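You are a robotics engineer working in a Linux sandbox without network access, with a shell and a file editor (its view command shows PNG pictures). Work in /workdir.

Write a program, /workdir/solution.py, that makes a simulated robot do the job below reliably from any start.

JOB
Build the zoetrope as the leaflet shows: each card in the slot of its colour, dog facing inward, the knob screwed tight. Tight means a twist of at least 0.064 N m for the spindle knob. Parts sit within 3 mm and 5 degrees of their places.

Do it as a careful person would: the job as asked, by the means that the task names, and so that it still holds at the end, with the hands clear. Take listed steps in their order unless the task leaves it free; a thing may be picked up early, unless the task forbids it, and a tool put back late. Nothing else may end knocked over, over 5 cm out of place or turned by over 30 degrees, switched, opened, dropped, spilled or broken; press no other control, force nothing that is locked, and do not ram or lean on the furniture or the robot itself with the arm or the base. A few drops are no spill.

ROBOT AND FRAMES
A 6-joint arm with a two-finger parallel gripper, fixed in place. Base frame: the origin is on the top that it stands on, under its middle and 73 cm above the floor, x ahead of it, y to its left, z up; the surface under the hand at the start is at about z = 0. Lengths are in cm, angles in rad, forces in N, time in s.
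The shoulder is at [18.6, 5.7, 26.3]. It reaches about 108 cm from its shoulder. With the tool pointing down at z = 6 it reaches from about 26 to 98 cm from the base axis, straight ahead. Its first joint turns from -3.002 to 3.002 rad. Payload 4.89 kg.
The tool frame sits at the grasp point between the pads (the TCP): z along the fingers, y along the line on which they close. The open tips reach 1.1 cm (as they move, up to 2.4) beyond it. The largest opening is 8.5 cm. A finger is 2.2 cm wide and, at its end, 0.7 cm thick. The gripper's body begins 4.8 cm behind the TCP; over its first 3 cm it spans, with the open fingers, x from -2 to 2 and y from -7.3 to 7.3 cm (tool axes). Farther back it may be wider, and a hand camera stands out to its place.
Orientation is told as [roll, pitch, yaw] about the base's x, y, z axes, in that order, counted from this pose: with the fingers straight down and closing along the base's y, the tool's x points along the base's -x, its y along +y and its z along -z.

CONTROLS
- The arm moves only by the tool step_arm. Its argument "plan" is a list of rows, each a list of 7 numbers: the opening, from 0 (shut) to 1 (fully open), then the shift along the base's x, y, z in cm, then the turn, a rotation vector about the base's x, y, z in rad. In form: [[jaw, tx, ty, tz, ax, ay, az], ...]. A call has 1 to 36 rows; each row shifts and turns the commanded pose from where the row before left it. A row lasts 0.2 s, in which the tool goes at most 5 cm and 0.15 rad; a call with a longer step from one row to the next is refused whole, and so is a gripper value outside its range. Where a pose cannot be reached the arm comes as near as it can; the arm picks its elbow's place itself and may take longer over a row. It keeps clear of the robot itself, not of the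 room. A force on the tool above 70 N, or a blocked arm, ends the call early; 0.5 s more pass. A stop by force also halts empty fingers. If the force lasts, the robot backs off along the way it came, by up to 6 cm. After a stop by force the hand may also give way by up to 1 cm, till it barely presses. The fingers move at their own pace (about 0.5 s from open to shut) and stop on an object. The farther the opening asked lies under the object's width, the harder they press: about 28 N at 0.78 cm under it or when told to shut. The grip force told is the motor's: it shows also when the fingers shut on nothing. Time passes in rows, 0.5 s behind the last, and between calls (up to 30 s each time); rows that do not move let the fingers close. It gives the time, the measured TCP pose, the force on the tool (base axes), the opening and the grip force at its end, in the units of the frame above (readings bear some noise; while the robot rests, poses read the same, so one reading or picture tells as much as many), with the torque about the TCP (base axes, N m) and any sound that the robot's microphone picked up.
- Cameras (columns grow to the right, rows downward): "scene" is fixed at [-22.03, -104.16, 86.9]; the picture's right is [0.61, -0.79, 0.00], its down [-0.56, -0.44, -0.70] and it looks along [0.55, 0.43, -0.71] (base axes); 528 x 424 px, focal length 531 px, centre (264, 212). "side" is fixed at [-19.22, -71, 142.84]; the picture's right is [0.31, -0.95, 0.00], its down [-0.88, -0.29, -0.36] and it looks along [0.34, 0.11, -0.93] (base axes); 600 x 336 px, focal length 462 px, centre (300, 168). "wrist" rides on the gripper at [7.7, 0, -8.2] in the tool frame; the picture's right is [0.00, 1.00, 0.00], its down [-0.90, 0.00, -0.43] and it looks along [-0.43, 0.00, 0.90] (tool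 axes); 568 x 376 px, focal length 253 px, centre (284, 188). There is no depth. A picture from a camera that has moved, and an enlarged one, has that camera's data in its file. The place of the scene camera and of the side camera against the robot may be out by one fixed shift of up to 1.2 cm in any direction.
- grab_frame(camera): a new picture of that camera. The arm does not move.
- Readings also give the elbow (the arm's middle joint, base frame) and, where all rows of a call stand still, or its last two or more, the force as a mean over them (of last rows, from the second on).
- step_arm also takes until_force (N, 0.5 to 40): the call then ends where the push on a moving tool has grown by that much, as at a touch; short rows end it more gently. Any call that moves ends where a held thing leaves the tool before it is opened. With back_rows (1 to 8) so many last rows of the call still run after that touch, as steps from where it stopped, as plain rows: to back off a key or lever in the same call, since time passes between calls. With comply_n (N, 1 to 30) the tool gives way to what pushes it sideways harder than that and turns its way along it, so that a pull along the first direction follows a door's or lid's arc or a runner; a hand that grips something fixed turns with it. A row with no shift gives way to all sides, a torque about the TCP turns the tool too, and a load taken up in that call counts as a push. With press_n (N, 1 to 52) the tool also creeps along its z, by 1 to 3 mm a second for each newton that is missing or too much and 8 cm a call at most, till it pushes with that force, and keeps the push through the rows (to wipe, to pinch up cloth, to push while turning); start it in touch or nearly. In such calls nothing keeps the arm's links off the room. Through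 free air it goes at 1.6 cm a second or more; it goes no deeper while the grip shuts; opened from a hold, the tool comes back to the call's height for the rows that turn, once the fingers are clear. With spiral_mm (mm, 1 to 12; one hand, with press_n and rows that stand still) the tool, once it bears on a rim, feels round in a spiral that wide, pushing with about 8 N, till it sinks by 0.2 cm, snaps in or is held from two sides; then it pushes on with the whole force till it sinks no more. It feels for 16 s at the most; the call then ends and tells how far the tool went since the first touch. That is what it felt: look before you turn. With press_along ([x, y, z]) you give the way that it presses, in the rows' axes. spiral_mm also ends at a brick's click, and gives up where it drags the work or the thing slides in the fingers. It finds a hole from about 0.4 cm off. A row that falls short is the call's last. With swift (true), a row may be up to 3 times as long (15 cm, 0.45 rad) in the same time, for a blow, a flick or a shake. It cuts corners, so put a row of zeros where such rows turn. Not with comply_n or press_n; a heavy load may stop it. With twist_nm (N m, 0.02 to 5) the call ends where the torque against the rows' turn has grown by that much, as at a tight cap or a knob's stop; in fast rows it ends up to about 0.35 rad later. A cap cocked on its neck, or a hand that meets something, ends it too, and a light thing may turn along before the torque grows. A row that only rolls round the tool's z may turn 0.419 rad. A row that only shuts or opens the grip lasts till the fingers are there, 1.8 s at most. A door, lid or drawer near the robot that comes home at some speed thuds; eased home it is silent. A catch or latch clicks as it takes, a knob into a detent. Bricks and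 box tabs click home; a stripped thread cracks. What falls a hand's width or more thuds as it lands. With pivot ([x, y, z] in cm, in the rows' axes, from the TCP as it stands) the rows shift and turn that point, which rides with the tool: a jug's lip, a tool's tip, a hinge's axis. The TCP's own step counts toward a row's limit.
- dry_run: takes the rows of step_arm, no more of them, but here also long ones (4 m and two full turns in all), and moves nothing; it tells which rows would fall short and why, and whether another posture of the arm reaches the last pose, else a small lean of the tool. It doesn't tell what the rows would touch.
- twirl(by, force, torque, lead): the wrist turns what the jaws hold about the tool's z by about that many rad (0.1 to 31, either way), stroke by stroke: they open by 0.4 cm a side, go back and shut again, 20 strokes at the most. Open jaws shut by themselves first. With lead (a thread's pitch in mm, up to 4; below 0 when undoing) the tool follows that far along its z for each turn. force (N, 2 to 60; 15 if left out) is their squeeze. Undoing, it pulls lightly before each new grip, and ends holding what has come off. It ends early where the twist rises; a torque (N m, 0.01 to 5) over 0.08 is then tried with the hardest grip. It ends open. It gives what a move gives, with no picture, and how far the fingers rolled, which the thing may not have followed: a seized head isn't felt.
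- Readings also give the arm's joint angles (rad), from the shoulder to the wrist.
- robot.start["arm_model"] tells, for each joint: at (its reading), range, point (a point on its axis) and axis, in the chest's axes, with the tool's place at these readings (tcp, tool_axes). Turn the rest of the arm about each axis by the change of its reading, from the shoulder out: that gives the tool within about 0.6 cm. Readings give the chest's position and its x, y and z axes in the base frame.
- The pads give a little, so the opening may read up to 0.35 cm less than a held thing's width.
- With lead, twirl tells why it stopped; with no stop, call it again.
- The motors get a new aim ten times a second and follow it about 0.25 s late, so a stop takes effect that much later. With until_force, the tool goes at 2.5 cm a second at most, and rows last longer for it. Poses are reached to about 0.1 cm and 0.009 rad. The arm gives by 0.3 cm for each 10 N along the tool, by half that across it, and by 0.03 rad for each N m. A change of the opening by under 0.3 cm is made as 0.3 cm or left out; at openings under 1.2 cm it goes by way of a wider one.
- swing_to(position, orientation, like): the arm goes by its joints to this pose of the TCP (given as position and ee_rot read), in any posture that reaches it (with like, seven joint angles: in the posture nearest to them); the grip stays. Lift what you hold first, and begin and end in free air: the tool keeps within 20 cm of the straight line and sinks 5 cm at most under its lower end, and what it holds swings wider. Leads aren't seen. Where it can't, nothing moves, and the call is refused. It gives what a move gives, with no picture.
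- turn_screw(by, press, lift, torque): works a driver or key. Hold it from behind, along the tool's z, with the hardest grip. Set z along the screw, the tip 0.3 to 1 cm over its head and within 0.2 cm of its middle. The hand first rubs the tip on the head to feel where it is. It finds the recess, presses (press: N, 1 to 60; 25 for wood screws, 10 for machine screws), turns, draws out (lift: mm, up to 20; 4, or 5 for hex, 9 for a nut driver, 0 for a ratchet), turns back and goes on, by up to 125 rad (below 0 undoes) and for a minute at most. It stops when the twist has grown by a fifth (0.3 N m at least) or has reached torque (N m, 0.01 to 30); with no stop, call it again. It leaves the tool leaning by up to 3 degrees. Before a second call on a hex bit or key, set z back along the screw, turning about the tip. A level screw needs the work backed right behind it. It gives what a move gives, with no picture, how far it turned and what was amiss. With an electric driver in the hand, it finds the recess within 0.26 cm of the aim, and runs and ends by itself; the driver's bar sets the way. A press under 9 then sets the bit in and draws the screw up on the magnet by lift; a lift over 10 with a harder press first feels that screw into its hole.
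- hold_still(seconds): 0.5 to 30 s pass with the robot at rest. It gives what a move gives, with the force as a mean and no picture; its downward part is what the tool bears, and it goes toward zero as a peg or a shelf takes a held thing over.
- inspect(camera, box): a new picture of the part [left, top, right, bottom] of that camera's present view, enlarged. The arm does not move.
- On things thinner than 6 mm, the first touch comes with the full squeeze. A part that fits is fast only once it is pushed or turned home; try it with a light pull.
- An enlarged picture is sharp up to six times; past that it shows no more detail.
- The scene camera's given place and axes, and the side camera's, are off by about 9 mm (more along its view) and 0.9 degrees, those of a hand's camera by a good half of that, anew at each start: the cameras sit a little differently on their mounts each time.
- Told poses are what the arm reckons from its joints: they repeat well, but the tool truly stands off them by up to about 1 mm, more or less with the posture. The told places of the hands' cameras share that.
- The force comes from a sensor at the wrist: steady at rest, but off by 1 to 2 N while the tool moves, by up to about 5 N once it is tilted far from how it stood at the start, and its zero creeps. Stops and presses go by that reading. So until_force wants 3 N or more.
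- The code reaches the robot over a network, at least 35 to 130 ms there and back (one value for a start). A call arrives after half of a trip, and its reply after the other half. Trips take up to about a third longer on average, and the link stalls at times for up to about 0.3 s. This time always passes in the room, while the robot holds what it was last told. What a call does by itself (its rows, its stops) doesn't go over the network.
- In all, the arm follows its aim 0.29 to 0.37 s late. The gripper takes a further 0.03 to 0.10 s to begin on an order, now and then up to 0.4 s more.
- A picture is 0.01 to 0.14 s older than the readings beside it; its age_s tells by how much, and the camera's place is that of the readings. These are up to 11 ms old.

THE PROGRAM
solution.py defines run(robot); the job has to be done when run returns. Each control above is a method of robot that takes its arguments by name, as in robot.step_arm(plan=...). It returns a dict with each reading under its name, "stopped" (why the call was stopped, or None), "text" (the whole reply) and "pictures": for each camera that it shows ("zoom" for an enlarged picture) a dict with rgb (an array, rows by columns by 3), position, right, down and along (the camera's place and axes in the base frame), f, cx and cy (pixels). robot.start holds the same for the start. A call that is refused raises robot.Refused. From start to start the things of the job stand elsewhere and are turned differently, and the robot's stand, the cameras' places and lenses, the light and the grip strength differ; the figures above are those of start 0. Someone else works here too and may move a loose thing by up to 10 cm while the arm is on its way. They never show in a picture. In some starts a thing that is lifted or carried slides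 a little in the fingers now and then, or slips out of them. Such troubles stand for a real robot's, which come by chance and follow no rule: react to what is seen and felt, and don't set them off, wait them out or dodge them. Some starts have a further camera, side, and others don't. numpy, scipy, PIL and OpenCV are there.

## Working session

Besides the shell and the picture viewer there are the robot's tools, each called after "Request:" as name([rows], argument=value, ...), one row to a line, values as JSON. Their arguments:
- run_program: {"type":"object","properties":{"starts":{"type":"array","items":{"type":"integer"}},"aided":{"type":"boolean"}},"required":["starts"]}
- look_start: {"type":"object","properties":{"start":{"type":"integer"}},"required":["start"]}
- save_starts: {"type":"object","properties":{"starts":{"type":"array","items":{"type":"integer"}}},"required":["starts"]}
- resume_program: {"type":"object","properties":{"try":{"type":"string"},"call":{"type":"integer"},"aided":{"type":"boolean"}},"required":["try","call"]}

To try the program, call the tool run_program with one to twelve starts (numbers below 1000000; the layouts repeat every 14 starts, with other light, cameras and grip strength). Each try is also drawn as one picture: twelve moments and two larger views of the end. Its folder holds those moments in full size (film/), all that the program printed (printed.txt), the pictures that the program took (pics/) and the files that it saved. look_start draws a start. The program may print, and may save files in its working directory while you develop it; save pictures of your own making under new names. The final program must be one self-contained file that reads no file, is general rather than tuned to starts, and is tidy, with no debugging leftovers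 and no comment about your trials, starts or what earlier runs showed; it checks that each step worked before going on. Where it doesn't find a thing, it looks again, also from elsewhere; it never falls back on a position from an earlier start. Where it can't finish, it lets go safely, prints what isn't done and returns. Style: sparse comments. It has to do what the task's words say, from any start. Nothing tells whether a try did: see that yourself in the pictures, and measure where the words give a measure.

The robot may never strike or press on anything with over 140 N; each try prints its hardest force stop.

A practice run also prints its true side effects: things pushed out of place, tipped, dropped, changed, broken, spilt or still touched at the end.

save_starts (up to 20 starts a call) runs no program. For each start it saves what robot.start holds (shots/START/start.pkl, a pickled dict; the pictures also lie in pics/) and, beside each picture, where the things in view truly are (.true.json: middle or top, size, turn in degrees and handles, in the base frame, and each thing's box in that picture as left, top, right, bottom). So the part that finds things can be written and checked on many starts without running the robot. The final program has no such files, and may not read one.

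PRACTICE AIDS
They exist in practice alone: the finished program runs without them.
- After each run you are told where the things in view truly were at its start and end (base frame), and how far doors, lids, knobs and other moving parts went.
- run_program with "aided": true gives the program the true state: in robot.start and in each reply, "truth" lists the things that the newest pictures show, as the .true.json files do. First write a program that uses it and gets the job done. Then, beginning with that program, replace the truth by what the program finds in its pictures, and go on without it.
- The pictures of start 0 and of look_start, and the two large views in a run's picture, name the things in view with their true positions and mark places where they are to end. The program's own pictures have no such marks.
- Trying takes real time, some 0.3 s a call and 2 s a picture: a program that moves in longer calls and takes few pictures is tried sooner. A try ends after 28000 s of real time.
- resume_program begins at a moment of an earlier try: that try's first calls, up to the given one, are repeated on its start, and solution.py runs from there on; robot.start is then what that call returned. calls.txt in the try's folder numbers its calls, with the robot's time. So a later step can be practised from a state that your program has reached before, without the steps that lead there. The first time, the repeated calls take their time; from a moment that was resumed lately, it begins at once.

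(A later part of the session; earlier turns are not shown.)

```bash
cd /workdir && cat src/a_base.py src/b_arm.py
```

```text
"""Builds the running dog zoetrope. Lengths are in cm, angles in rad, in the robot's base frame."""
import contextlib
import itertools
import math

import cv2
import numpy as np
from scipy.spatial.transform import Rotation

PI = math.pi
UP = np.array([0.0, 0.0, 1.0])
DOWN_POSE = np.diag([-1.0, 1.0, -1.0])
FULL_OPENING = 8.52


class Trouble(Exception):
    """A step did not work and may be tried again."""


def vec(xy, z):
    return np.array([xy[0], xy[1], z], float)


def heading(a):
    return np.array([math.cos(a), math.sin(a)])


def bearing(v):
    return math.atan2(v[1], v[0])


def norm(v):
    return float(np.linalg.norm(v))


def wrap(a, period=2 * PI):
    return (a + period / 2) % period - period / 2


def grid(*spans):
    """All combinations of values within each (extent, step) about zero."""
    values = [np.arange(-round(extent / step), round(extent / step) + 1) * step for extent, step in spans]
    return np.stack(np.meshgrid(*values, indexing="ij"), -1).reshape(-1, len(spans))


def turn(rotvec):
    return cv2.Rodrigues(np.asarray(rotvec, float))[0]


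def rotvec(matrix):
    return Rotation.from_matrix(matrix).as_rotvec()


def attitude(yaw, lean=(0.0, 0.0)):
    """Tool axes for a yaw, with the fingertips then swung toward `lean` by its length."""
    return turn([lean[1], -lean[0], 0.0]) @ turn([0.0, 0.0, yaw]) @ DOWN_POSE


def yaw_and_lean(axes):
    z = axes[:, 2]
    lean = z[:2] / max(norm(z[:2]), 1e-9) * math.atan2(norm(z[:2]), -z[2])
    return bearing(-(turn([-lean[1], lean[0], 0.0]) @ axes)[:, 0]), lean


def tip_reach(opening):
    """How far the fingertips stand beyond the TCP at an opening."""
    return float(np.interp(opening, [0, 1.5, 3, 4.5, 6, 7.5, 8.5], [2.42, 2.41, 2.33, 2.16, 1.88, 1.47, 1.1]))


class Pose:
    def __init__(self, at, axes=None):
        self.at = np.array(at, float)
        self.axes = np.eye(3) if axes is None else axes

    def world(self, points):
        return np.asarray(points, float) @ self.axes.T + self.at

    def local(self, points):
        return (np.asarray(points, float) - self.at) @ self.axes

    def __mul__(self, other):
        return Pose(self.world(other.at), self.axes @ other.axes)

    def inverse(self):
        return Pose(-self.at @ self.axes, self.axes.T)

    def nudged(self, d):
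        """Shifted and turned along its own axes."""
        return self * Pose(d[:3], turn(d[3:6]))

    @property
    def yaw(self):
        return bearing(self.axes[:, 0])


def standing(xy, z=0.0, yaw=0.0):
    return Pose(vec(xy, z), turn(UP * yaw))


def raised(pose, by):
    return Pose(pose.at + UP * by, pose.axes)


def swung(pose, xy, angle):
    """A pose turned about an upright axis."""
    return standing(xy, 0.0, angle) * Pose(pose.at - vec(xy, 0.0), pose.axes)


class View:
    """A picture with its camera."""

    def __init__(self, picture):
        self.rgb = picture["rgb"]
        self.f = float(picture["f"])
        self.centre = np.array([picture["cx"], picture["cy"]], float) - 0.5
        axes = Rotation.from_matrix(np.array([picture[k] for k in ("right", "down", "along")]).T).as_matrix()
        self.eye = Pose(picture["position"], axes)
        self.tool = None
        self.size = np.array(self.rgb.shape[1::-1])
        self.smooth = cv2.GaussianBlur(self.rgb.astype(np.float32), (0, 0), 0.8)
        self.cover = np.zeros(self.rgb.shape[:2], np.uint8)

    def project(self, points):
        q = self.eye.local(points)
        return self.centre + self.f * q[..., :2] / np.maximum(q[..., 2:], 1e-3)

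    def on_level(self, pixels, z):
        q = (np.asarray(pixels, float) - self.centre) / self.f
        ray = np.concatenate([q, np.ones_like(q[..., :1])], -1) @ self.eye.axes.T
        return self.eye.at + ray * (z - self.eye.at[2]) / np.minimum(ray[..., 2:], -1e-3)

    def scale(self, point):
        """Pixels per cm at a point."""
        return self.f / max(self.eye.local(point)[2], 1e-3)

    def block(self, corners):
        """Marks a convex body as standing in the way."""
        hull = cv2.convexHull(np.clip(self.project(corners), -2e4, 2e4).round().astype(np.int32))
        cv2.fillConvexPoly(self.cover, hull, 1)

    def shows(self, pixels, margin=1):
        p = np.clip(pixels.round(), 0, self.size - 1).astype(int)
        inside = np.all((pixels >= margin) & (pixels <= self.size - 1 - margin), -1)
        return inside & (self.cover[p[..., 1], p[..., 0]] == 0)

    def sample(self, pixels):
        grid = np.asarray(pixels, np.float32).reshape(len(pixels), -1, 2)
        colours = cv2.remap(self.smooth, grid, None, cv2.INTER_LINEAR, borderMode=cv2.BORDER_REPLICATE)
        return colours.reshape(*np.shape(pixels)[:-1], 3)


def box(x, y, z):
    return np.array([[a, b, c] for a in x for b in y for c in z], float)


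def drum(radius, z0, z1):
    return np.array([vec(radius * heading(a), z) for a in np.arange(16) * PI / 8 for z in (z0, z1)])


def finger_bodies(opening):
    """Convex pieces, in tool axes, that enclose the two fingers."""
    tip, gap = tip_reach(opening), opening / 2
    pad = box((-1.2, 1.2), (gap - 0.05, gap + 0.85), (tip + 0.08, tip - 3.9))
    joint = np.vstack([box((-0.9, 0.9), (gap + 0.5, gap + 1.5), (tip - 0.8,)),
                       box((-1.5, 1.5), (gap + 0.2, gap + 2.6), (tip - 4.0,))])
    link = np.vstack([box((-2.0, 2.0), (gap - 0.1, gap + 3.2), (tip - 4.0,)), box((-2.1, 2.1), (0.0, 7.4), (-6.0,))])
    return [body * [1, side, 1] for body in (pad, joint, link) for side in (1, -1)]


class Arm:
    """Motion and pictures."""

    def __init__(self, robot):
        self.robot = robot
        model = robot.start["arm_model"]
        self.axis = np.array(model["point"][0][:2]) + robot.start["chest position"][:2]
        self.offset = abs(float((np.array(model["tcp"]) - model["point"][0]) @ model["axis"][1]))
        self.roll_limit = min(np.abs(model["range"][-1])) - 0.1
        self.opening = FULL_OPENING
        self.aim = Pose([0.0, 0.0, -100.0])
        self.note(robot.start)
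        self.lens = View(robot.start["pictures"]["wrist"])
        self.mount = self.tool.inverse() * self.lens.eye

    def note(self, reply):
        self.reply = reply
        self.tool = Pose(reply["position"], Rotation.from_euler("xyz", reply["ee_rot"]).as_matrix() @ DOWN_POSE)
        self.width = reply["width"]
        self.force = np.array(reply["wrist_force"], float)
        astray = norm(self.tool.at - self.aim.at) > 0.13 or norm(rotvec(self.tool.axes @ self.aim.axes.T)) > 0.008
        if astray or reply["stopped"]:
            self.aim = self.tool
        return reply

    def mid_yaw(self, xy):
        """The yaw at which the wrist joint is in the middle of its range."""
        d = np.asarray(xy[:2]) - self.axis
        return bearing(d) - math.asin(min(1.0, self.offset / norm(d)))

    def roll(self, xy, yaw):
        return wrap(yaw - self.mid_yaw(xy))

    def pose(self, xy, z, roll=0.0, lean=(0.0, 0.0)):
        """The tool pointing down, with the wrist turned from the middle of its range."""
        limit = self.roll_limit - 0.1
        return Pose(vec(xy, z), attitude(self.mid_yaw(xy) + float(np.clip(roll, -limit, limit)), lean))

    def radius(self, xy):
        return norm(np.asarray(xy[:2]) - self.axis)

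    def outward(self, xy):
        return (np.asarray(xy[:2]) - self.axis) / self.radius(xy)

    def follow(self, poses, **options):
        """Runs through tool poses; tells whether the last one was reached unhindered."""
        for i in range(0, len(poses), 36):
            plan = self.rows(poses[i:i + 36])
            self.aim = pose = poses[i + len(plan) - 1]
            try:
                self.note(self.robot.step_arm(plan=plan, **options))
            except self.robot.Refused as refusal:
                self.aim = self.tool
                raise Trouble(f"a move was refused ({refusal})")
            if "left the tool" in (self.reply["stopped"] or ""):
                raise Trouble("it slipped out of the fingers")
            if self.reply["stopped"] or norm(self.tool.at - pose.at) > 0.8:
                return False
        return norm(rotvec(self.tool.axes @ pose.axes.T)) < 0.05

    def path(self, goal, step, start=None):
        """Poses to a goal, within the wrist's range and round the robot's column."""
        start = start or self.aim
        (yaw0, lean0), (yaw, lean) = yaw_and_lean(start.axes), yaw_and_lean(goal.axes)
        roll0, limit = self.roll(start.at, yaw0), self.roll_limit + 0.07
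        roll = float(np.clip(self.roll(goal.at, yaw), -limit, limit))
        nearest = min(self.radius(start.at), self.radius(goal.at), 34.0)
        rows = max(1, int(abs(roll - roll0) / 0.16), int(norm(goal.at - start.at) / step))
        while True:
            poses = [start]
            for t in np.arange(1, rows + 1) / rows:
                p = start.at + (goal.at - start.at) * t
                p[:2] = self.axis + self.outward(p) * max(self.radius(p), nearest)
                axes = attitude(self.mid_yaw(p) + roll0 + (roll - roll0) * t, lean0 + (lean - lean0) * t)
                poses.append(Pose(p, axes))
            if all(norm(b.at - a.at) <= step and np.trace(b.axes @ a.axes.T) > 2.982 for a, b in zip(poses, poses[1:])):
                return poses[1:]
            rows += 1 + rows // 8

    def rows(self, poses):
        return [[self.opening / FULL_OPENING, *map(float, b.at - a.at), *map(float, rotvec(b.axes @ a.axes.T))]
                for a, b in zip([self.aim] + poses, poses)]

    def strain(self, xy):
        """The direction in which a place is hard to reach."""
        out = self.outward(xy)
        if self.radius(xy) > 76 or self.radius(xy) < 33:
            return out * np.sign(self.radius(xy) - 50)
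        return heading(bearing(out) + math.copysign(PI / 2, out[1]))

    def awkwardness(self, places):
        """How far places lie outside the zone that the arm reaches with ease."""
        x, y = np.moveaxis(places - self.axis, -1, 0)
        radius = np.hypot(x, y)
        return np.maximum(np.abs(radius - 60) - 16, 0) + radius * np.maximum(np.abs(np.arctan2(y, x)) - 1.42, 0)

    def can_reach(self, goals, spare=0.8):
        """Whether the arm gets to these poses in turn, with a little to spare."""
        if any(abs(self.roll(goal.at, yaw_and_lean(goal.axes)[0])) > self.roll_limit for goal in goals):
            return False
        poses = [self.aim]
        for goal in goals:
            beyond = Pose(goal.at + vec(self.strain(goal.at) * spare, 0), goal.axes)
            poses += self.path(beyond, 4.0, poses[-1])[::-6][::-1]
        return "would fall short" not in self.robot.dry_run(plan=self.rows(poses[1:][-36:]))

    def move(self, goal, step=4.0, **options):
        poses = self.path(goal, step)
        return self.follow(poses + poses[-1:], **options)

    def go(self, goal, step=4.0):
        if not self.move(goal, step):
            raise Trouble(f"the arm did not get to {np.round(goal.at, 1)} ({self.reply['stopped'] or 'out of reach'})")

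    def trim(self, goal):
        """Creeps up on a pose through the play of the joints."""
        self.go(goal, 2.0)
        for _ in range(5):
            error, twist = goal.at - self.tool.at, rotvec(goal.axes @ self.tool.axes.T)
            if norm(error[:2]) < 0.04 and abs(error[2]) < 0.08 and norm(twist) < 0.005:
                break
            self.follow([Pose(self.aim.at + 0.7 * error, turn(0.7 * twist) @ self.aim.axes)] * 2)

    def shift(self, d, step=2.0, **options):
        n = max(1, math.ceil(norm(d) / step))
        return self.follow([Pose(self.aim.at + np.array(d) * k / n, self.aim.axes) for k in range(1, n + 1)], **options)

    def sink(self, z, step=0.5, force=5.0):
        """Lowers the TCP to a height; tells whether nothing was met."""
        return self.shift(UP * (z - self.tool.at[2]), step, until_force=force)

    def rise(self, z, step=3.0):
        return self.tool.at[2] >= z - 0.1 or self.shift(UP * (z - self.tool.at[2]), step)

    def come_forward(self, z):
        """Rises and swings round to the front; far at the side the robot's body bars a straight way."""
        for _ in range(10):
            side = bearing(self.outward(self.tool.at))
            if abs(side) > 1.4:
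                self.follow([swung(self.aim, self.axis, -math.copysign(0.04 * k, side)) for k in range(1, 5)])
            self.rise(z)

    def jaws(self, opening):
        self.opening = float(np.clip(opening, 0, FULL_OPENING))
        self.follow([self.aim] * 3)
        return self.width

    def look(self, points=None):
        """A wrist picture, enlarged onto the given points, with the fingers masked."""
        lens = self.lens
        lens.eye = self.tool * self.mount
        half = lens.size / 2
        if points is not None:
            pixels = np.clip(lens.project(points), 0, lens.size)
            low, high = pixels.min(0), pixels.max(0)
            half = half * np.clip(((high - low) / lens.size).max(), 1 / 6, 1)
        if half[0] > 0.47 * lens.size[0]:
            view = View(self.robot.grab_frame(camera="wrist")["pictures"]["wrist"])
        else:
            middle = np.clip((low + high) / 2, half, lens.size - half)
            frame = [int(round(v)) for v in (*(middle - half), *(middle + half))]
            view = View(self.robot.inspect(camera="wrist", box=frame)["pictures"]["zoom"])
        view.tool, view.eye = self.tool, lens.eye
        for body in finger_bodies(self.width):
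            view.block(self.tool.world(body))
        return view
```

```bash
cd /workdir && cat src/c_fit.py src/d_parts.py
```

```text
def fall(strips, kind):
    """How strongly the colour changes from a part to its outside along strips across its edge."""
    def drop(level):
        return (level[:, :-4] + level[:, 1:-3] - level[:, 3:-1] - level[:, 4:]) / 2

    r, g, b = np.moveaxis(strips, -1, 0)
    total = r + g + b + 20
    if kind == "red":
        return drop((r - g) / total)
    if kind == "brass":
        return drop((0.65 * r + 0.35 * g - b) / total)
    if kind == "white":
        return drop(0.25 * np.log(b + 12))
    if kind == "any":
        return 0.25 * np.linalg.norm(drop(np.log(strips + 25)), axis=-1)
    half = strips.shape[1] // 2
    inner, outer = np.median(strips[:, :half], (0, 1)), np.median(strips[:, half:], (0, 1))
    return drop(strips @ (inner - outer)) * 2 / (norm(inner - outer) * (inner + outer).sum() + 1e-6)


def circle(radius, z, kind, inward=False, count=72):
    a = np.arange(count) * 2 * PI / count
    out = np.stack([np.cos(a), np.sin(a), 0 * a], 1)
    return out * radius + UP * z, np.cross(UP, out), -out if inward else out, kind


def segment(a, b, outward, kind, count=10):
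    points = np.linspace(a, b, count)
    return points, np.tile(np.subtract(b, a) / norm(np.subtract(b, a)), (count, 1)), np.tile(outward, (count, 1)), kind


def silhouette(profile, eye, kind, inward=False, count=72):
    """The rim of a turned part as seen from `eye`; the profile lists (radius, height)."""
    out, along, _, _ = circle(1.0, 0.0, kind, count=count)
    profile = np.array(profile, float)
    rings = out[:, None] * profile[:, :1] + UP * profile[:, 1:]
    normal = np.cross(along[:, None], rings - eye)
    normal /= np.linalg.norm(normal, axis=-1, keepdims=True)
    normal *= np.sign(np.sum(normal * out[:, None], -1, keepdims=True)) * (-1 if inward else 1)
    overhang = np.einsum("aik,aijk->aij", normal, rings[:, None] - rings[:, :, None]).max(-1)
    pick = np.arange(count), overhang.argmin(1)
    return rings[pick], along, normal[pick], kind


def trace(view, pose, outline, reach):
    """Looks for each edge of an outline within `reach`; gives points, pixels found, normals and the number sought."""
    found, sought = [(np.zeros((0, 3)), np.zeros((0, 2)), np.zeros((0, 2)))], 0
    for points, along, outward, kind in outline:
        world = pose.world(points)
        pixels = view.project(world)
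        keep = view.shows(pixels, 3)
        if not keep.any():
            continue
        points, world, pixels = points[keep], world[keep], pixels[keep]
        tangent = view.project(world + 0.01 * along[keep] @ pose.axes.T) - pixels
        tangent /= np.linalg.norm(tangent, axis=1, keepdims=True) + 1e-12
        normal = tangent[:, ::-1] * [1, -1]
        outside = view.project(world + 0.01 * outward[keep] @ pose.axes.T) - pixels
        normal *= np.sign(np.sum(normal * outside, 1))[:, None]
        span = max(reach * view.scale(world.mean(0)), 2.5)
        steps = np.arange(-math.ceil(span) - 3, math.ceil(span) + 4)
        strip = view.sample(pixels[:, None, None] + steps[:, None, None] * normal[:, None, None]
                            + np.arange(-2, 3)[:, None] * tangent[:, None, None]).mean(2)
        change = fall(strip, kind)
        steps = steps[2:-2]
        best = (change * (1 - 0.4 * (steps / steps[-1]) ** 2))[:, 1:-1].argmax(1) + 1
        before, peak, after = (change[np.arange(len(best)), best + k] for k in (-1, 0, 1))
        offset = steps[best] + np.clip((before - after) / np.minimum(2 * (before + after - 2 * peak), -1e-9), -1, 1)
        good = (peak > 0.03) & (np.abs(offset) < steps[-1] - 0.5)
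        found.append((points[good], (pixels + offset[:, None] * normal)[good], normal[good]))
        sought += len(pixels)
    return (*(np.concatenate(part) for part in zip(*found)), sought)


def solve(misfit, start, spread, tolerance):
    """Robust Gauss-Newton; `spread` is each unknown's prior deviation from zero, 0 to hold it."""
    x, spread = np.array(start, float), np.array(spread, float)
    free = np.flatnonzero(spread)
    for _ in range(6):
        r = misfit(x) / tolerance
        jacobian = np.stack([(misfit(x + 1e-4 * np.eye(len(x))[i]) / tolerance - r) / 1e-4 for i in free], 1)
        weighted = jacobian.T / (1 + r ** 2) ** 1.5
        x[free] -= np.linalg.solve(weighted @ jacobian + np.diag(spread[free] ** -2.0),
                                   weighted @ r + x[free] * spread[free] ** -2.0)
    return x


def edge_misfit(view, pose, marks):
    points, pixels, normals, _ = marks
    return np.sum((view.project(pose.world(points)) - pixels) * normals, 1) / view.scale(pose.at)


def fit(views, shape, guess, spread, reaches):
    """Fits a shape's edges in pictures; gives its pose and the share of the edges that agree."""
    x, pose = np.zeros(6), guess
    for reach in reaches:
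        marks = [trace(v, pose, shape(pose.local(v.eye.at)), reach) for v in views]
        if sum(len(m[0]) for m in marks) < 8:
            return guess, 0.0

        def misfit(d):
            moved = guess.nudged(d)
            return np.concatenate([edge_misfit(v, moved, m) for v, m in zip(views, marks)])

        x = solve(misfit, x, spread, max(reach / 3, 0.02))
        pose = guess.nudged(x)
    limit = max(0.04, 1.2 / views[0].scale(pose.at))
    return pose, float(np.sum(np.abs(misfit(x)) < limit)) / sum(m[3] for m in marks)


def likeliest(view, shape, poses, handicaps=0.0):
    """Of many poses, the one whose outline runs best along edges of the picture."""
    middle = poses[len(poses) // 2]
    outline = shape(middle.local(view.eye.at))
    points, along = (np.concatenate([edge[k] for edge in outline]) for k in (0, 1))
    blur = max(1.0, 0.035 * view.scale(middle.at))
    shades = cv2.GaussianBlur(np.log(view.smooth + 25), (0, 0), blur)
    slopes = [cv2.Sobel(shades, cv2.CV_32F, *d) * blur / 8 for d in ((1, 0), (0, 1))]
    at, axes = np.array([p.at for p in poses]), np.array([p.axes for p in poses])
    pixels, ahead = (view.project(np.einsum("pij,nj->pni", axes, q) + at[:, None])
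                     for q in (points, points + 0.01 * along))
    tangent = (ahead - pixels) / (np.linalg.norm(ahead - pixels, axis=-1, keepdims=True) + 1e-12)
    du, dv = (cv2.remap(s, pixels.astype(np.float32), None, cv2.INTER_LINEAR) for s in slopes)
    across = np.linalg.norm(du * tangent[..., 1:] - dv * tangent[..., :1], axis=-1)
    astray = np.linalg.norm(du * tangent[..., :1] + dv * tangent[..., 1:], axis=-1)
    strength = np.maximum(across - 2 * astray, 0)
    score = np.where(view.shows(pixels), strength / (strength + 0.06), 0.15).mean(1)
    return poses[int((score - handicaps).argmax())]


SPINDLE_TOP = 8.2
TIGHT = 0.064
SLOT_RADIUS, SLOT_FLOOR, SLOT_TOP = 6.79, 0.6, 2.0
CARD_HALF, CARD_THICK, CARD_TALL, CARD_BAND = 2.5, 0.3, 7.8, 1.65
CARD_TOP = box(np.linspace(-CARD_HALF, CARD_HALF, 6), (0.0,), (CARD_TALL,))


def foot_shape(eye):
    return [silhouette([(6.29, 0.15), (6.36, 1.1)], eye, "red")]


def collar_shape(eye):
    return [silhouette([(1.195, 0.03), (1.195, 1.8)], eye, "brass")]


def knob_shape(eye):
    return [silhouette([(1.11, 0.0), (1.475, 1.15), (1.475, 2.175), (1.09, 2.4)], eye, "brass")]


def near_collar_shape(eye):
    return collar_shape(eye) + [circle(1.195, 1.8, "any", count=36), circle(0.513, 1.8, "any", count=28)]


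def near_knob_shape(eye):
    return knob_shape(eye) + [circle(1.09, 2.39, "any", count=40)]


def washer_shape(eye, kind="white"):
    return [silhouette([(1.3, 0.0), (1.3, 0.3)], eye, kind),
            silhouette([(0.432, 0.06), (0.432, 0.27)], eye, kind, True, 24)]


def shaded_washer_shape(eye):
    return washer_shape(eye, "any")


def ring_shape(eye):
    return [silhouette([(8.09, 0.0), (8.09, 1.3)], eye, "red"),
            silhouette([(6.31, 0.72), (6.26, 1.24)], eye, "red", True)]


def sector(k):
    return standing((0, 0), 0.62, -k * PI / 4)


def sector_shape(eye):
    edges, slope = [], math.tan(PI / 8)
    for k in range(8):
        s = sector(k)
        edges.append(segment(s.world([3.6, -1.1, 0]), s.world([3.6, 1.1, 0]), -s.axes[:, 0], "step", 8))
        for side in (1, -1):
            ends = [s.world([x, side * (x * slope - 0.2), 0]) for x in (3.8, 4.9)]
            edges.append(segment(*ends, side * s.axes[:, 1], "step", 5))
    return edges


def slot(k):
    """Where card k stands on the turntable; a card's y axis leaves its picture side."""
    return standing(SLOT_RADIUS * heading(-k * PI / 4), SLOT_FLOOR, PI / 2 - k * PI / 4)


def card_outline(low, high, eye, kind):
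    """The edges that bound a card between two heights, as seen from `eye`."""
    edges, bounds = [], np.array([(-CARD_HALF, -CARD_THICK / 2, low), (CARD_HALF, CARD_THICK / 2, high)])
    for i in range(3):
        j, k = (i + 1) % 3, (i + 2) % 3
        for a in (0, 1):
            for b in (0, 1):
                corner, out = bounds[0].copy(), np.zeros(3)
                corner[j], corner[k], out[j], out[k] = bounds[a, j], bounds[b, k], 2 * a - 1, 2 * b - 1
                facing = (eye - corner) * out
                if facing[j] * facing[k] < 0:
                    way = np.eye(3)[i] * (bounds[1, i] - bounds[0, i])
                    normal = np.cross(way, corner - eye)
                    normal *= np.sign(normal @ out) / norm(normal)
                    inset = min(0.3, 0.12 / norm(way))
                    count = int(np.clip(norm(way) * 3, 3, 14))
                    edges.append(segment(corner + inset * way, corner + (1 - inset) * way, normal, kind, count))
    return edges


def band_shape(eye):
    return card_outline(CARD_TALL - CARD_BAND, CARD_TALL, eye, "step")


def card_shape(eye):
    return band_shape(eye) + card_outline(0.0, CARD_TALL - CARD_BAND, eye, "any")


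def held_card_shape(eye):
    """Of a card seen edge on: the near lower corner, the start of the band and the far upper corner."""
    near = math.copysign(CARD_HALF, eye[0])
    return [segment([x, -0.06, z], [x, 0.06, z], UP, "any", 5)
            for x, z in ((near, 0.0), (near, CARD_TALL - CARD_BAND), (-near, CARD_TALL))]


def carried(shape, pose):
    """A shape in the axes in which `pose` places it."""
    return lambda eye: [(pose.world(points), along @ pose.axes.T, out @ pose.axes.T, kind)
                        for points, along, out, kind in shape(pose.local(eye))]


class Part:
    """`width` is what the jaws span, `tips` where the fingertips go above the underside."""

    def __init__(self, name, shape, held_shape, radius, tall, width, tips, rest=0.0):
        self.name, self.shape, self.held_shape = name, shape, held_shape
        self.radius, self.tall, self.width, self.tips, self.rest = radius, tall, width, tips, rest

    def hull(self, margin=0.0):
        if self.shape is band_shape:
            sides = [(-half - margin, half + margin) for half in (CARD_HALF, CARD_THICK / 2)]
            return box(*sides, (-margin, CARD_TALL + margin))
        return drum(self.radius + margin, -margin, self.tall + margin)


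COLOUR_NAMES = ("red", "orange", "yellow", "green", "teal", "blue", "purple", "pink")
COLLAR = Part("collar", collar_shape, near_collar_shape, 1.2, 1.8, 2.4, 0.3)
WASHER = Part("washer", washer_shape, shaded_washer_shape, 1.3, 0.3, 2.6, -0.25, 2.1)
TURNTABLE = Part("turntable", sector_shape, sector_shape, 7.95, 2.0, 2.8, 1.0)
KNOB = Part("knob", knob_shape, near_knob_shape, 1.5, 2.4, 2.95, 0.8)
RING = Part("ring", ring_shape, ring_shape, 8.1, 1.3, 1.85, 0.2)
CARDS = [Part(f"{colour} card", band_shape, held_card_shape, CARD_HALF, CARD_TALL, CARD_THICK, 4.9, 1.6)
         for colour in COLOUR_NAMES]
FOOT_TOP, COLLAR_TOP, TURNTABLE_SEAT, HUB_TOP, KNOB_SEAT, RING_SEAT = 2.0, 3.8, 4.1, 6.9, 7.25, 11.65
```

```bash
cd /workdir && cat src/e_spot.py
```

```text
# ln(red / green) and ln(blue / green) of the eight card colours, then of the other materials
PALETTE = np.array([(1.1, -0.33), (0.8, -1.3), (0.27, -1.55), (-0.5, -1.05), (-0.85, -0.2), (-0.33, 0.45), (0.6, 0.52),
                    (0.65, 0.1), (-0.15, -0.2), (0.12, -0.2), (0.33, -0.5), (0.5, -0.8), (0.28, -1.0)], np.float32)
YELLOW, TABLE, WHITE, WOOD, SHADED_WOOD, BRASS = 2, 8, 9, 10, 11, 12


def chroma(colours):
    logs = np.log(colours + 4)
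    return logs[..., ::2] - logs[..., 1:2]


def material(colours):
    c = chroma(colours)
    return np.argmin([(c[..., 0] - a) ** 2 + 0.5 * (c[..., 1] - b) ** 2 for a, b in PALETTE], 0)


class Plan:
    """A picture laid out on a level, as if seen from straight above."""

    def __init__(self, view, middle, half, z, cell):
        steps = np.arange(-half, half + cell / 2, cell)
        self.corner, self.cell = np.asarray(middle[:2]) - half, cell
        x, y = np.meshgrid(middle[0] + steps, middle[1] + steps)
        self.points = np.stack([x, y, np.full_like(x, z)], -1)
        pixels = view.project(self.points)
        self.seen = view.shows(pixels)
        self.colour = view.sample(pixels)
        self.material, self.warmth = material(self.colour), chroma(self.colour)[..., 0]

    def share(self, mask, inner, outer):
        """For each place, how much of a ring round it the mask fills; unseen cells count half."""
        n = math.ceil(outer / self.cell)
        distance = np.hypot(*np.mgrid[-n:n + 1, -n:n + 1]) * self.cell
        ring = ((distance >= inner) & (distance <= outer)).astype(np.float32)
        level = np.where(self.seen, mask - 0.5, 0).astype(np.float32)
        return cv2.filter2D(level, -1, ring / ring.sum(), borderType=cv2.BORDER_CONSTANT) + 0.5

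    def peaks(self, score, least, apart):
        found = []
        while score.max() > least and len(found) < 6:
            cell = cv2.minMaxLoc(score)[3]
            found.append((float(score.max()), standing(self.corner + np.array(cell) * self.cell)))
            cv2.circle(score, cell, int(apart / self.cell), -1, -1)
        return found


def blobs(view, mask, z):
    """Whole patches of a mask, laid on a level: pose, length, width and area."""
    for contour in cv2.findContours(mask.astype(np.uint8), cv2.RETR_EXTERNAL, cv2.CHAIN_APPROX_NONE)[0]:
        pixels = contour[:, 0].astype(float)
        if len(pixels) >= 12 and view.shows(pixels).all():
            outline = view.on_level(pixels, z)[:, :2].astype(np.float32)
            middle, sides, angle = cv2.minAreaRect(outline)
            pixel = 1 / view.scale(vec(middle, z))
            area = cv2.contourArea(outline) + pixel * sum(sides)
            yaw = math.radians(angle) + (PI / 2 if sides[1] > sides[0] else 0)
            yield standing(middle, 0.0, yaw), max(sides) + pixel, min(sides) + pixel, area


def spot_foot(view, middle, half):
    plan = Plan(view, middle, half, 1.0, 0.4)
    score = plan.share(plan.warmth > 0.5, 0, 5.6) * (0.3 + 0.7 * plan.share(plan.warmth < 0.05, 7.5, 9.5))
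    return plan.peaks(score, 0.6, 10)


def spot_ring(view, middle, half):
    plan = Plan(view, middle, half, 1.0, 0.4)
    red = (plan.warmth > 0.45) & ~np.isin(plan.material, (WOOD, SHADED_WOOD))
    score = plan.share(red, 6.7, 7.8) * plan.share(plan.warmth < 0.05, 2, 5.4) * plan.share(~red, 9, 10)
    return plan.peaks(score, 0.4, 10)


def dial(view, pose):
    """Turns and shifts a turntable until its sectors' colours match the picture; gives the match and the pose."""
    angles = np.arange(120) * PI / 60
    spots = np.array([[vec(r * heading(a), 0.62) for a in angles] for r in (4.0, 5.0)])
    wheel = PALETTE[-((np.arange(120) + 7) // 15) % 8] - PALETTE[:8].mean(0)
    wheels = np.array([np.roll(wheel, k, 0) for k in range(120)])
    best = 0.0, pose
    for shift in box(*[np.arange(-2, 3) * 0.4] * 2, (0.0,)):
        pixels = view.project(spots + pose.at + shift)
        shown = view.shows(pixels)[..., None]
        if shown.mean() > 0.5:
            seen = chroma(view.sample(pixels))
            seen = (seen - (seen * shown).sum((0, 1)) / shown.sum()) * shown
            power = np.sum(seen ** 2) * ((wheels ** 2).sum(2) @ shown.sum((0, 2)))
            match = np.einsum("rac,kac->k", seen, wheels) / np.sqrt(power + 1e-9)
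            if match.max() > best[0]:
                best = float(match.max()), Pose(pose.at + shift, turn(UP * angles[match.argmax()]))
    return best


def spot_turntable(view, middle, half, z=0.0):
    plan = Plan(view, middle, half, z + 1.3, 0.4)
    pale = np.isin(plan.material, (WHITE, WOOD, SHADED_WOOD))
    score = plan.share(pale, 6.3, 7.6) * plan.share(plan.material != WHITE, 0, 5.2) * plan.share(pale, 0, 3)
    score *= 0.3 + 0.7 * plan.share(~pale, 8.6, 10)
    found = [dial(view, standing(pose.at, z)) for _, pose in plan.peaks(score, 0.2, 5)]
    return sorted((sighting for sighting in found if sighting[0] > 0.74), key=lambda sighting: -sighting[0])


def spot_small(view):
    """Sightings of the washers, the brass parts and the cards."""
    kinds, light = material(view.smooth), np.log(view.smooth[..., 1] + 4)
    found, square = {part: [] for part in (WASHER, COLLAR, KNOB, *CARDS)}, np.ones((3, 3))
    white = (kinds == WHITE) & (light > cv2.blur(light, (41, 41)))
    for pose, length, width, area in blobs(view, cv2.morphologyEx(white.astype(np.uint8), cv2.MORPH_OPEN, square), 2.4):
        if 2.0 < width and length < 3.3 and 0.7 < area / (length * width) < 0.9:
            found[WASHER].append((width / length, standing(pose.at, WASHER.rest)))
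    brass = np.isin(kinds, (YELLOW, BRASS)) | (view.smooth[..., 1] > 215) & (kinds != TABLE)
    brass = cv2.morphologyEx(brass.astype(np.uint8), cv2.MORPH_CLOSE, square)
    for pose, length, width, area in blobs(view, brass, 1.1):
        if 1.7 < width < 3.7 and length < min(5.0, 1.9 * width) and area > 0.55 * length * width:
            for part in (COLLAR, KNOB):
                likeness = 1.0 if (width > 2.8) == (part is KNOB) else 0.3
                found[part].append((area / length ** 2 * likeness, standing(pose.at)))
    for k, card in enumerate(CARDS):
        for pose, length, width, area in blobs(view, kinds == k, card.rest + CARD_TALL - 0.5):
            if 4.2 < length < 6.8 and width < 2.6 and area > 0.45 * length * width:
                found[card].append((1.0, standing(pose.at, card.rest, pose.yaw)))
    return found


def band_colour(views, pose):
    """Which card's colour the band at `pose` has, by its top edge or by its faces, whichever tells more clearly."""
    readings = []
    for out, heights in ((0.0, (CARD_TALL,)), (CARD_THICK / 2, (CARD_TALL - 0.5, CARD_TALL - 1.0))):
        spots = [box(np.linspace(-2, 2, 9), (out * np.sign(pose.local(view.eye.at)[1]),), heights) for view in views]
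        colours = np.concatenate([view.sample(view.project(pose.world(points))) for view, points in zip(views, spots)])
        apart = np.linalg.norm(PALETTE[:8] - np.median(chroma(colours), 0), axis=1)
        readings.append((np.diff(np.sort(apart))[0], int(apart.argmin())))
    return max(readings)[1]


def fit_card(card, views, rough):
    """The pose of a card near `rough` that may stand askew, or None."""
    k, band = CARDS.index(card), Pose(UP * (CARD_TALL - 1))
    corners = box((-CARD_HALF, CARD_HALF), (-CARD_THICK / 2, CARD_THICK / 2), (1 - CARD_BAND, 1))
    ways, patches, rough = np.array([heading(a * PI / 12) for a in range(24)]).T, [], rough * band
    for view in views:
        mask = cv2.morphologyEx((material(view.smooth) == k).astype(np.uint8), cv2.MORPH_OPEN, np.ones((3, 3)))
        outlines = cv2.findContours(mask, cv2.RETR_EXTERNAL, cv2.CHAIN_APPROX_NONE)[0]
        middle, reach = tuple(view.project(rough.at)), 2 * view.scale(rough.at)
        near = [outline for outline in outlines if cv2.pointPolygonTest(outline, middle, True) > -reach]
        patches += [(view, (max(near, key=cv2.contourArea)[:, 0] @ ways).max(0))] if near else []

    def misfit(d):
        points = rough.nudged(d).world(corners)
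        return np.concatenate([((view.project(points) @ ways).max(0) - extent) / view.scale(rough.at)
                               for view, extent in patches])

    x = np.zeros(6)
    for tolerance in (1.5, 0.4, 0.15) if patches else ():
        x = solve(misfit, x, (1, 1, 0.5, 0.03, 0.1, 0.2), tolerance)
    near = rough.nudged(x)
    shape, fits = carried(band_shape, band.inverse()), []
    for upright in (standing(near.at, rough.at[2], near.yaw), rough):
        slides = [upright.nudged([x, y, 0, 0, 0, a]) for x, y, a in grid((0.6, 0.15), (0.5, 0.06), (0.12, 0.02))]
        fits += [fit(views, shape, guess, (0.3, 0.3, 0.05, 0.003, 0.003, 0.05), (0.12, 0.08, 0.06))
                 for guess in [upright] + [likeliest(view, shape, slides) for view in views]]
    pose, quality = max(fits, key=lambda result: result[1])
    askew, askew_quality = fit(views, shape, near, (0.3, 0.3, 0.3, 0.03, 0.05, 0.05), (0.2, 0.1, 0.06))
    if askew_quality > quality + 0.1:
        pose, quality = askew, askew_quality
    pose = pose * band.inverse()
    return pose if quality > 0.55 and band_colour(views, pose) == k else None


def card_signs(view, card):
    """Maps of where a picture has the band's colour, has not, is plain, and is plain and dark."""
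    k, kind, light = CARDS.index(card), material(view.smooth), view.smooth[..., 1]
    hue = np.exp(-np.sum((chroma(view.smooth) - PALETTE[k]) ** 2, -1) / 0.25) * np.where(kind == k, 1.0, 0.7)
    plain = np.isin(kind, (WHITE, WOOD))
    signs = np.dstack([hue, 1 - hue, plain, plain & (light < 0.6 * np.median(light))]).astype(np.float32)
    signs[view.cover > 0] = 0.3, 0.7, 0.5, 0.4
    return cv2.GaussianBlur(signs, (0, 0), 1.0).reshape(-1, 4)


def fit_fallen_card(card, views, xy):
    """The pose of a card that lies near `xy` in any attitude, but for which face is which; or None."""
    def agreement(points, sign):
        pixels = [np.clip(view.project(points).round(), 0, view.size - 1).astype(int) @ [1, view.size[0]]
                  for view in views]
        return np.mean([layers[where, sign].mean(-1) for layers, where in zip(signs, pixels)], 0)

    signs, band = [card_signs(view, card) for view in views], Pose(UP * (CARD_BAND / 2 - CARD_TALL))
    round_band = np.vstack([box((-2.9, 2.9), (0,), (6.5, 7.5)), box((-2, 2), (0,), (5.7, 8.2))])
    marks = (box((-2.1, -1.2, 1.2, 2.1), (0,), (6.5, 7.45)), round_band,
             box((-2, -1, 1, 2), (0,), (2.0, 5.5)), box((-2.1, -0.7, 0.7, 2.1), (0,), (0.35, 1.0)))
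    cells = grid((16, 0.5), (16, 0.5), (6, 0.5)) + vec(xy, 6)
    cells = cells[np.argsort(-agreement(cells[:, None] + box(*[(-0.15, 0.15)] * 3), 0))[:150]].repeat(100, 0)
    best, rng = (1.2, None), np.random.default_rng(0)
    for tilts in ((0.0, 0.05), (0.1, 0.45), (0.5, 1.2), (1.2, 1.6), (1.5, 2.1)):
        at, angles = cells, rng.uniform((0, tilts[0], 0), (2 * PI, tilts[1], PI), cells.shape)
        for size in 0.75 ** np.arange(9):
            axes = Rotation.from_euler("ZXZ", angles).as_matrix()
            points = [band.world(spots) @ axes.transpose(0, 2, 1) + at[:, None] for spots in marks]
            match = sum(weight * agreement(points[sign], sign) for sign, weight in enumerate((0.4, 0.2, 0.15, 0.25)))
            match -= 0.3 * np.maximum(-np.hstack(points[::3])[..., 2].min(1), 0)
            order = np.argsort(-match)[:100].repeat(20)
            guess = Pose(at[order[0]], axes[order[0]])
            at = rng.normal(at[order], 0.5 * size)
            angles = rng.normal(angles[order], 0.15 * size)
            angles[:, 1] = np.clip(angles[:, 1], *tilts)
        pose, quality = fit(views, carried(card_shape, band), guess, [0.3] * 3 + [0.1] * 3, (0.5, 0.35, 0.25, 0.15))
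        up = pose.axes[2] * (np.abs(pose.axes[2]) > 0.06)
        pose = pose.nudged([0, 0, 0, *np.cross(up, pose.axes[2])]) * band
        if quality + match.max() > best[0] and band_colour(views, pose) == CARDS.index(card):
            best = quality + match.max(), pose
    return best[1]


def fit_held_card(view, card, held, knocked):
    """How a card, last known as `held`, sits in the fingers, or None. It may have slid or, if `knocked`, tipped."""
    pads = view.tool * Pose([0.0, 0.0, 1.6])
    inside = pads.inverse() * view.tool * held
    shape, down = carried(held_card_shape, inside), -pads.axes[2]
    steps = np.array([0.05, 0.12, 0.25, 0.45, -0.05, -0.12, -0.25, -0.45])[:, None]
    across = [2 * steps * down, -steps * down, steps * [1, 0, 0]]
    points = np.array([edge[0][2] + way for edge, way in zip(shape(pads.local(view.eye.at)), across)])
    view.cover[:], best = 0, (0.5, None)
    for spans, handicap in ((((0, 1), (1.7, 0.04), (0, 1)), 0.0), (((1.2, 0.06), (1.7, 0.06), (0.24, 0.02)), 0.2)):
        x, z, pitch = (grid(*spans) + [0, 1.1, 0]).T[..., None, None]
        moved = np.stack([points[..., 0] * np.cos(pitch) + points[..., 2] * np.sin(pitch) + x + z * down[0],
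                          points[..., 1] + 0 * x,
                          points[..., 2] * np.cos(pitch) - points[..., 0] * np.sin(pitch) + z * down[2]], -1)
        colours = np.concatenate([view.sample(part) for part in np.array_split(view.project(pads.world(moved)), 4)])
        level = np.exp(-np.sum((chroma(colours) - PALETTE[CARDS.index(card)]) ** 2, -1) / 0.4)
        light = colours[:, 0].sum(-1)
        level[:, 0] = np.tanh(np.log(light / (light[:, 4:].mean(-1, keepdims=True) + 1) + 0.1))
        change = level[..., :4].mean(-1) - level[..., 4:].mean(-1)
        i = np.argmax(change @ [1.0, 2.0, 1.0] - (0.3 * np.abs(x) + 0.05 * np.abs(z) + np.abs(pitch)).ravel())
        guess = pads.nudged([x.flat[i] + z.flat[i] * down[0], 0, z.flat[i] * down[2], 0, pitch.flat[i], 0])
        pose, quality = fit([view], shape, guess, (0.04, 0, 0.2, 0, 0.008, 0), (0.12, 0.08, 0.05))
        if change[i, 1] > 0.15 and quality - handicap > best[0]:
            best = quality - handicap, view.tool.inverse() * pose * inside
        if best[0] > (0.8 if knocked else 0.5):
            break
    return best[1]


def fit_hold(view, part, held):
    """How a round part, last known as `held`, sits in the fingers, or None."""
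    pads, pose = view.tool * Pose([0.0, 0.0, 1.6]), view.tool * held
    if part is TURNTABLE:
        spins = [pose.nudged([0, 0, z, 0, 0, a]) for z, a in grid((1.2, 0.15), (0.34, 0.02))]
        pose = likeliest(view, part.shape, spins)
    inside = pads.inverse() * pose
    shape, reaches = carried(part.held_shape, inside), (0.12, 0.08, 0.05)
    if part is WASHER:
        slides, spread = grid((0.8, 0.05), (0, 1), (0, 1)), (0.2, 0.1, 0.003, 0, 0.001, 0)
    elif part.radius < 5:
        slides, spread = grid((0.6, 0.06), (1.3, 0.06), (0.18, 0.06)), (0.2, 0.1, 0.2, 0, 0.1, 0)
    else:
        slides = grid((0.6, 0.06), (1.0, 0.1), (0.18, 0.03))
        spread = (0.3, 0.3, 0.3, 0.1, 0.1, 0.1 if part is TURNTABLE else 0)
        reaches = (0.3, 0.15, 0.08)
    guesses = [pads.nudged([x, 0, z, 0, pitch, 0]) for x, z, pitch in slides]
    guess = likeliest(view, shape, guesses, np.abs(slides) @ [0.1, 0.04, 0.3])
    pose, quality = fit([view], shape, guess, spread, reaches)
    return view.tool.inverse() * pose * inside if quality > (0.6 if part is WASHER else 0.4) else None


def hand_points(opening):
    """Points, in tool axes, on the lowest faces of the fingers, the gripper and its camera."""
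    def patch(x, y, z):
        return box(*[np.linspace(*side, 2 + int(abs(side[1] - side[0]) / 1.5)) for side in (x, y)], (z,))

    tip, gap = tip_reach(opening), opening / 2
    half = np.vstack([patch((-1.1, 1.1), (gap, gap + 0.8), tip), patch((-1.5, 1.5), (gap + 0.8, gap + 2.4), tip - 3.0),
                      patch((-2.0, 2.0), (0.0, 7.3), -4.8), patch((4.0, 10.3), (0.0, 2.4), -6.3)])
    return np.vstack([half, half * [1, -1, 1], drum(4.2, -9, -13), drum(4.8, -17, -21)])


class Bench:
    """What has been seen on the table."""

    HALF, CELL = 66.0, 0.6

    def __init__(self, middle):
        self.middle = np.array(middle[:2])
        self.sightings, self.false = [], []
        self.bare = self.cells = self.walls = self.outline = None

    def note(self, view):
        found = spot_small(view) if view.tool else {}
        found[RING] = spot_ring(view, self.middle, self.HALF)
        found[TURNTABLE] = spot_turntable(view, self.middle, self.HALF)
        fresh = [(part, score, pose, view.scale(pose.at)) for part, seen in found.items() for score, pose in seen
                 if not any(part is other and norm(pose.at[:2] - xy) < reach for other, xy, reach in self.false)]
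        self.sightings += fresh
        if view.tool:
            plan = Plan(view, self.middle, self.HALF, 0.0, self.CELL)
            bare = cv2.medianBlur((plan.material == TABLE).astype(np.uint8), 3) > 0
            steep = np.linalg.norm(plan.points[..., :2] - view.eye.at[:2], axis=-1) < 0.6 * view.eye.at[2]
            before = np.zeros_like(bare) if self.bare is None else self.bare
            self.bare, self.cells = np.where(plan.seen, bare | before & ~steep, before), plan.points[..., :2]
            table = cv2.medianBlur(self.bare.astype(np.uint8), 9)
            _, labels, sizes, _ = cv2.connectedComponentsWithStats(table)
            wide = self.cells[(table > 0) & (sizes[labels, cv2.CC_STAT_AREA] > 300)]
            self.outline = cv2.convexHull(np.vstack([wide, self.middle + drum(20, 0, 0)[:, :2]]).astype(np.float32))
            depth = self.inland(table == 0)
            heights = np.where(self.inland(depth < 12) < 17, np.minimum(2.5 * depth, 27), 0)
            self.walls = cv2.dilate(heights, np.ones((3, 3)))
        return fresh

    def inland(self, mask):
        return self.CELL * cv2.distanceTransform(mask.astype(np.uint8), cv2.DIST_L2, 3)

    def inward(self, xy):
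        """A point, drawn toward the foot until the hand over it is clear of walls at the table's edge."""
        if self.outline is None:
            return xy
        way = np.linspace(xy, self.middle, 2 + int(norm(xy - self.middle)))
        return next(p for p in way if cv2.pointPolygonTest(self.outline, tuple(p), True) > 14)

    def headroom(self, points):
        """How far points have to rise to pass over the leaflet and other large things."""
        cells = np.clip((points[:, :2] - self.cells[0, 0]) / self.CELL, 0, len(self.cells) - 1).round().astype(int)
        return max(0.0, float((self.walls[cells[:, 1], cells[:, 0]] + 1 - points[:, 2]).max()))

    def best(self, part):
        """Where a part most likely is; things near the foot are preferred to those of other kits."""
        def merit(group):
            return min(sum(s[0] for s in group), 3) * math.exp(-norm(group[0][1].at[:2] - self.middle) / 25)

        seen = [s[1:] for s in self.sightings if s[0] is part and norm(s[2].at[:2] - self.middle) < self.HALF]
        groups = [[other for other in seen if norm(other[1].at - pose.at) < 3] for _, pose, _ in seen]
        if not groups:
            return None
        group = max(groups, key=merit)
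        return max(reversed(group), key=lambda s: min(s[2], 8))[1]

    def forget(self, part, pose, reach=3.5):
        self.sightings = [s for s in self.sightings if s[0] is not part or norm(s[2].at[:2] - pose.at[:2]) > reach]

    def move(self, part, pose, new_pose):
        self.forget(part, pose)
        self.sightings.append((part, 1.0, new_pose, 8.0))

    def rule_out(self, part, pose, reach=2.0):
        self.forget(part, pose, reach)
        self.false.append((part, pose.at[:2], reach))

    def openness(self, xy, radius):
        """The share of bare table round a point."""
        near = np.linalg.norm(self.cells - xy[:2], axis=-1) < radius
        return float(self.bare[near].mean()) if near.any() else 0.0

    def clearings(self, handicaps):
        """Places on the bare table, the roomiest and nearest to the foot first."""
        room = np.minimum(self.inland(self.bare), 11.0)
        merit = room - 0.12 * np.linalg.norm(self.cells - self.middle, axis=-1) - handicaps
        merit[room < 5.5] = -np.inf
        while np.isfinite(merit.max()):
            xy = self.cells.reshape(-1, 2)[merit.argmax()]
            merit[np.linalg.norm(self.cells - xy, axis=-1) < 7] = -np.inf
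            yield xy

    def obstacles(self, xy, spare):
        """Top points of what stands round a place, save within `spare` of it. Wide things are taken to be tall."""
        distance = np.linalg.norm(self.cells - xy[:2], axis=-1)
        taken = ~self.bare & (distance > spare)
        height = np.clip(1.4 * self.inland(taken), 2.8, 27)
        keep = taken & (distance < spare + 20)
        cards = [pose.world(CARD_TOP) for pose in filter(None, map(self.best, CARDS))]
        return np.vstack([np.column_stack([self.cells[keep], height[keep]]), *cards])


def gaps(tool, hand, obstacles):
    """How far each nearby obstacle is from the hand."""
    points = tool.world(hand)
    obstacles = obstacles[np.linalg.norm(obstacles[:, :2] - tool.at[:2], axis=1) < 20]
    apart = np.hypot(points[:, None, 0] - obstacles[:, 0], points[:, None, 1] - obstacles[:, 1])
    return np.maximum(apart, points[:, None, 2] - obstacles[:, 2]).min(0)


def clearance(tool, hand, obstacles):
    """The least gap between the hand and the obstacles, up to 2 cm."""
    return float(gaps(tool, hand, obstacles).min(initial=2.0))


def crowding(tool, hand, obstacles):
    """How much of the obstacles lies in the hand's way."""
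    return float(np.maximum(1.6 - gaps(tool, hand, obstacles), 0).sum())
```

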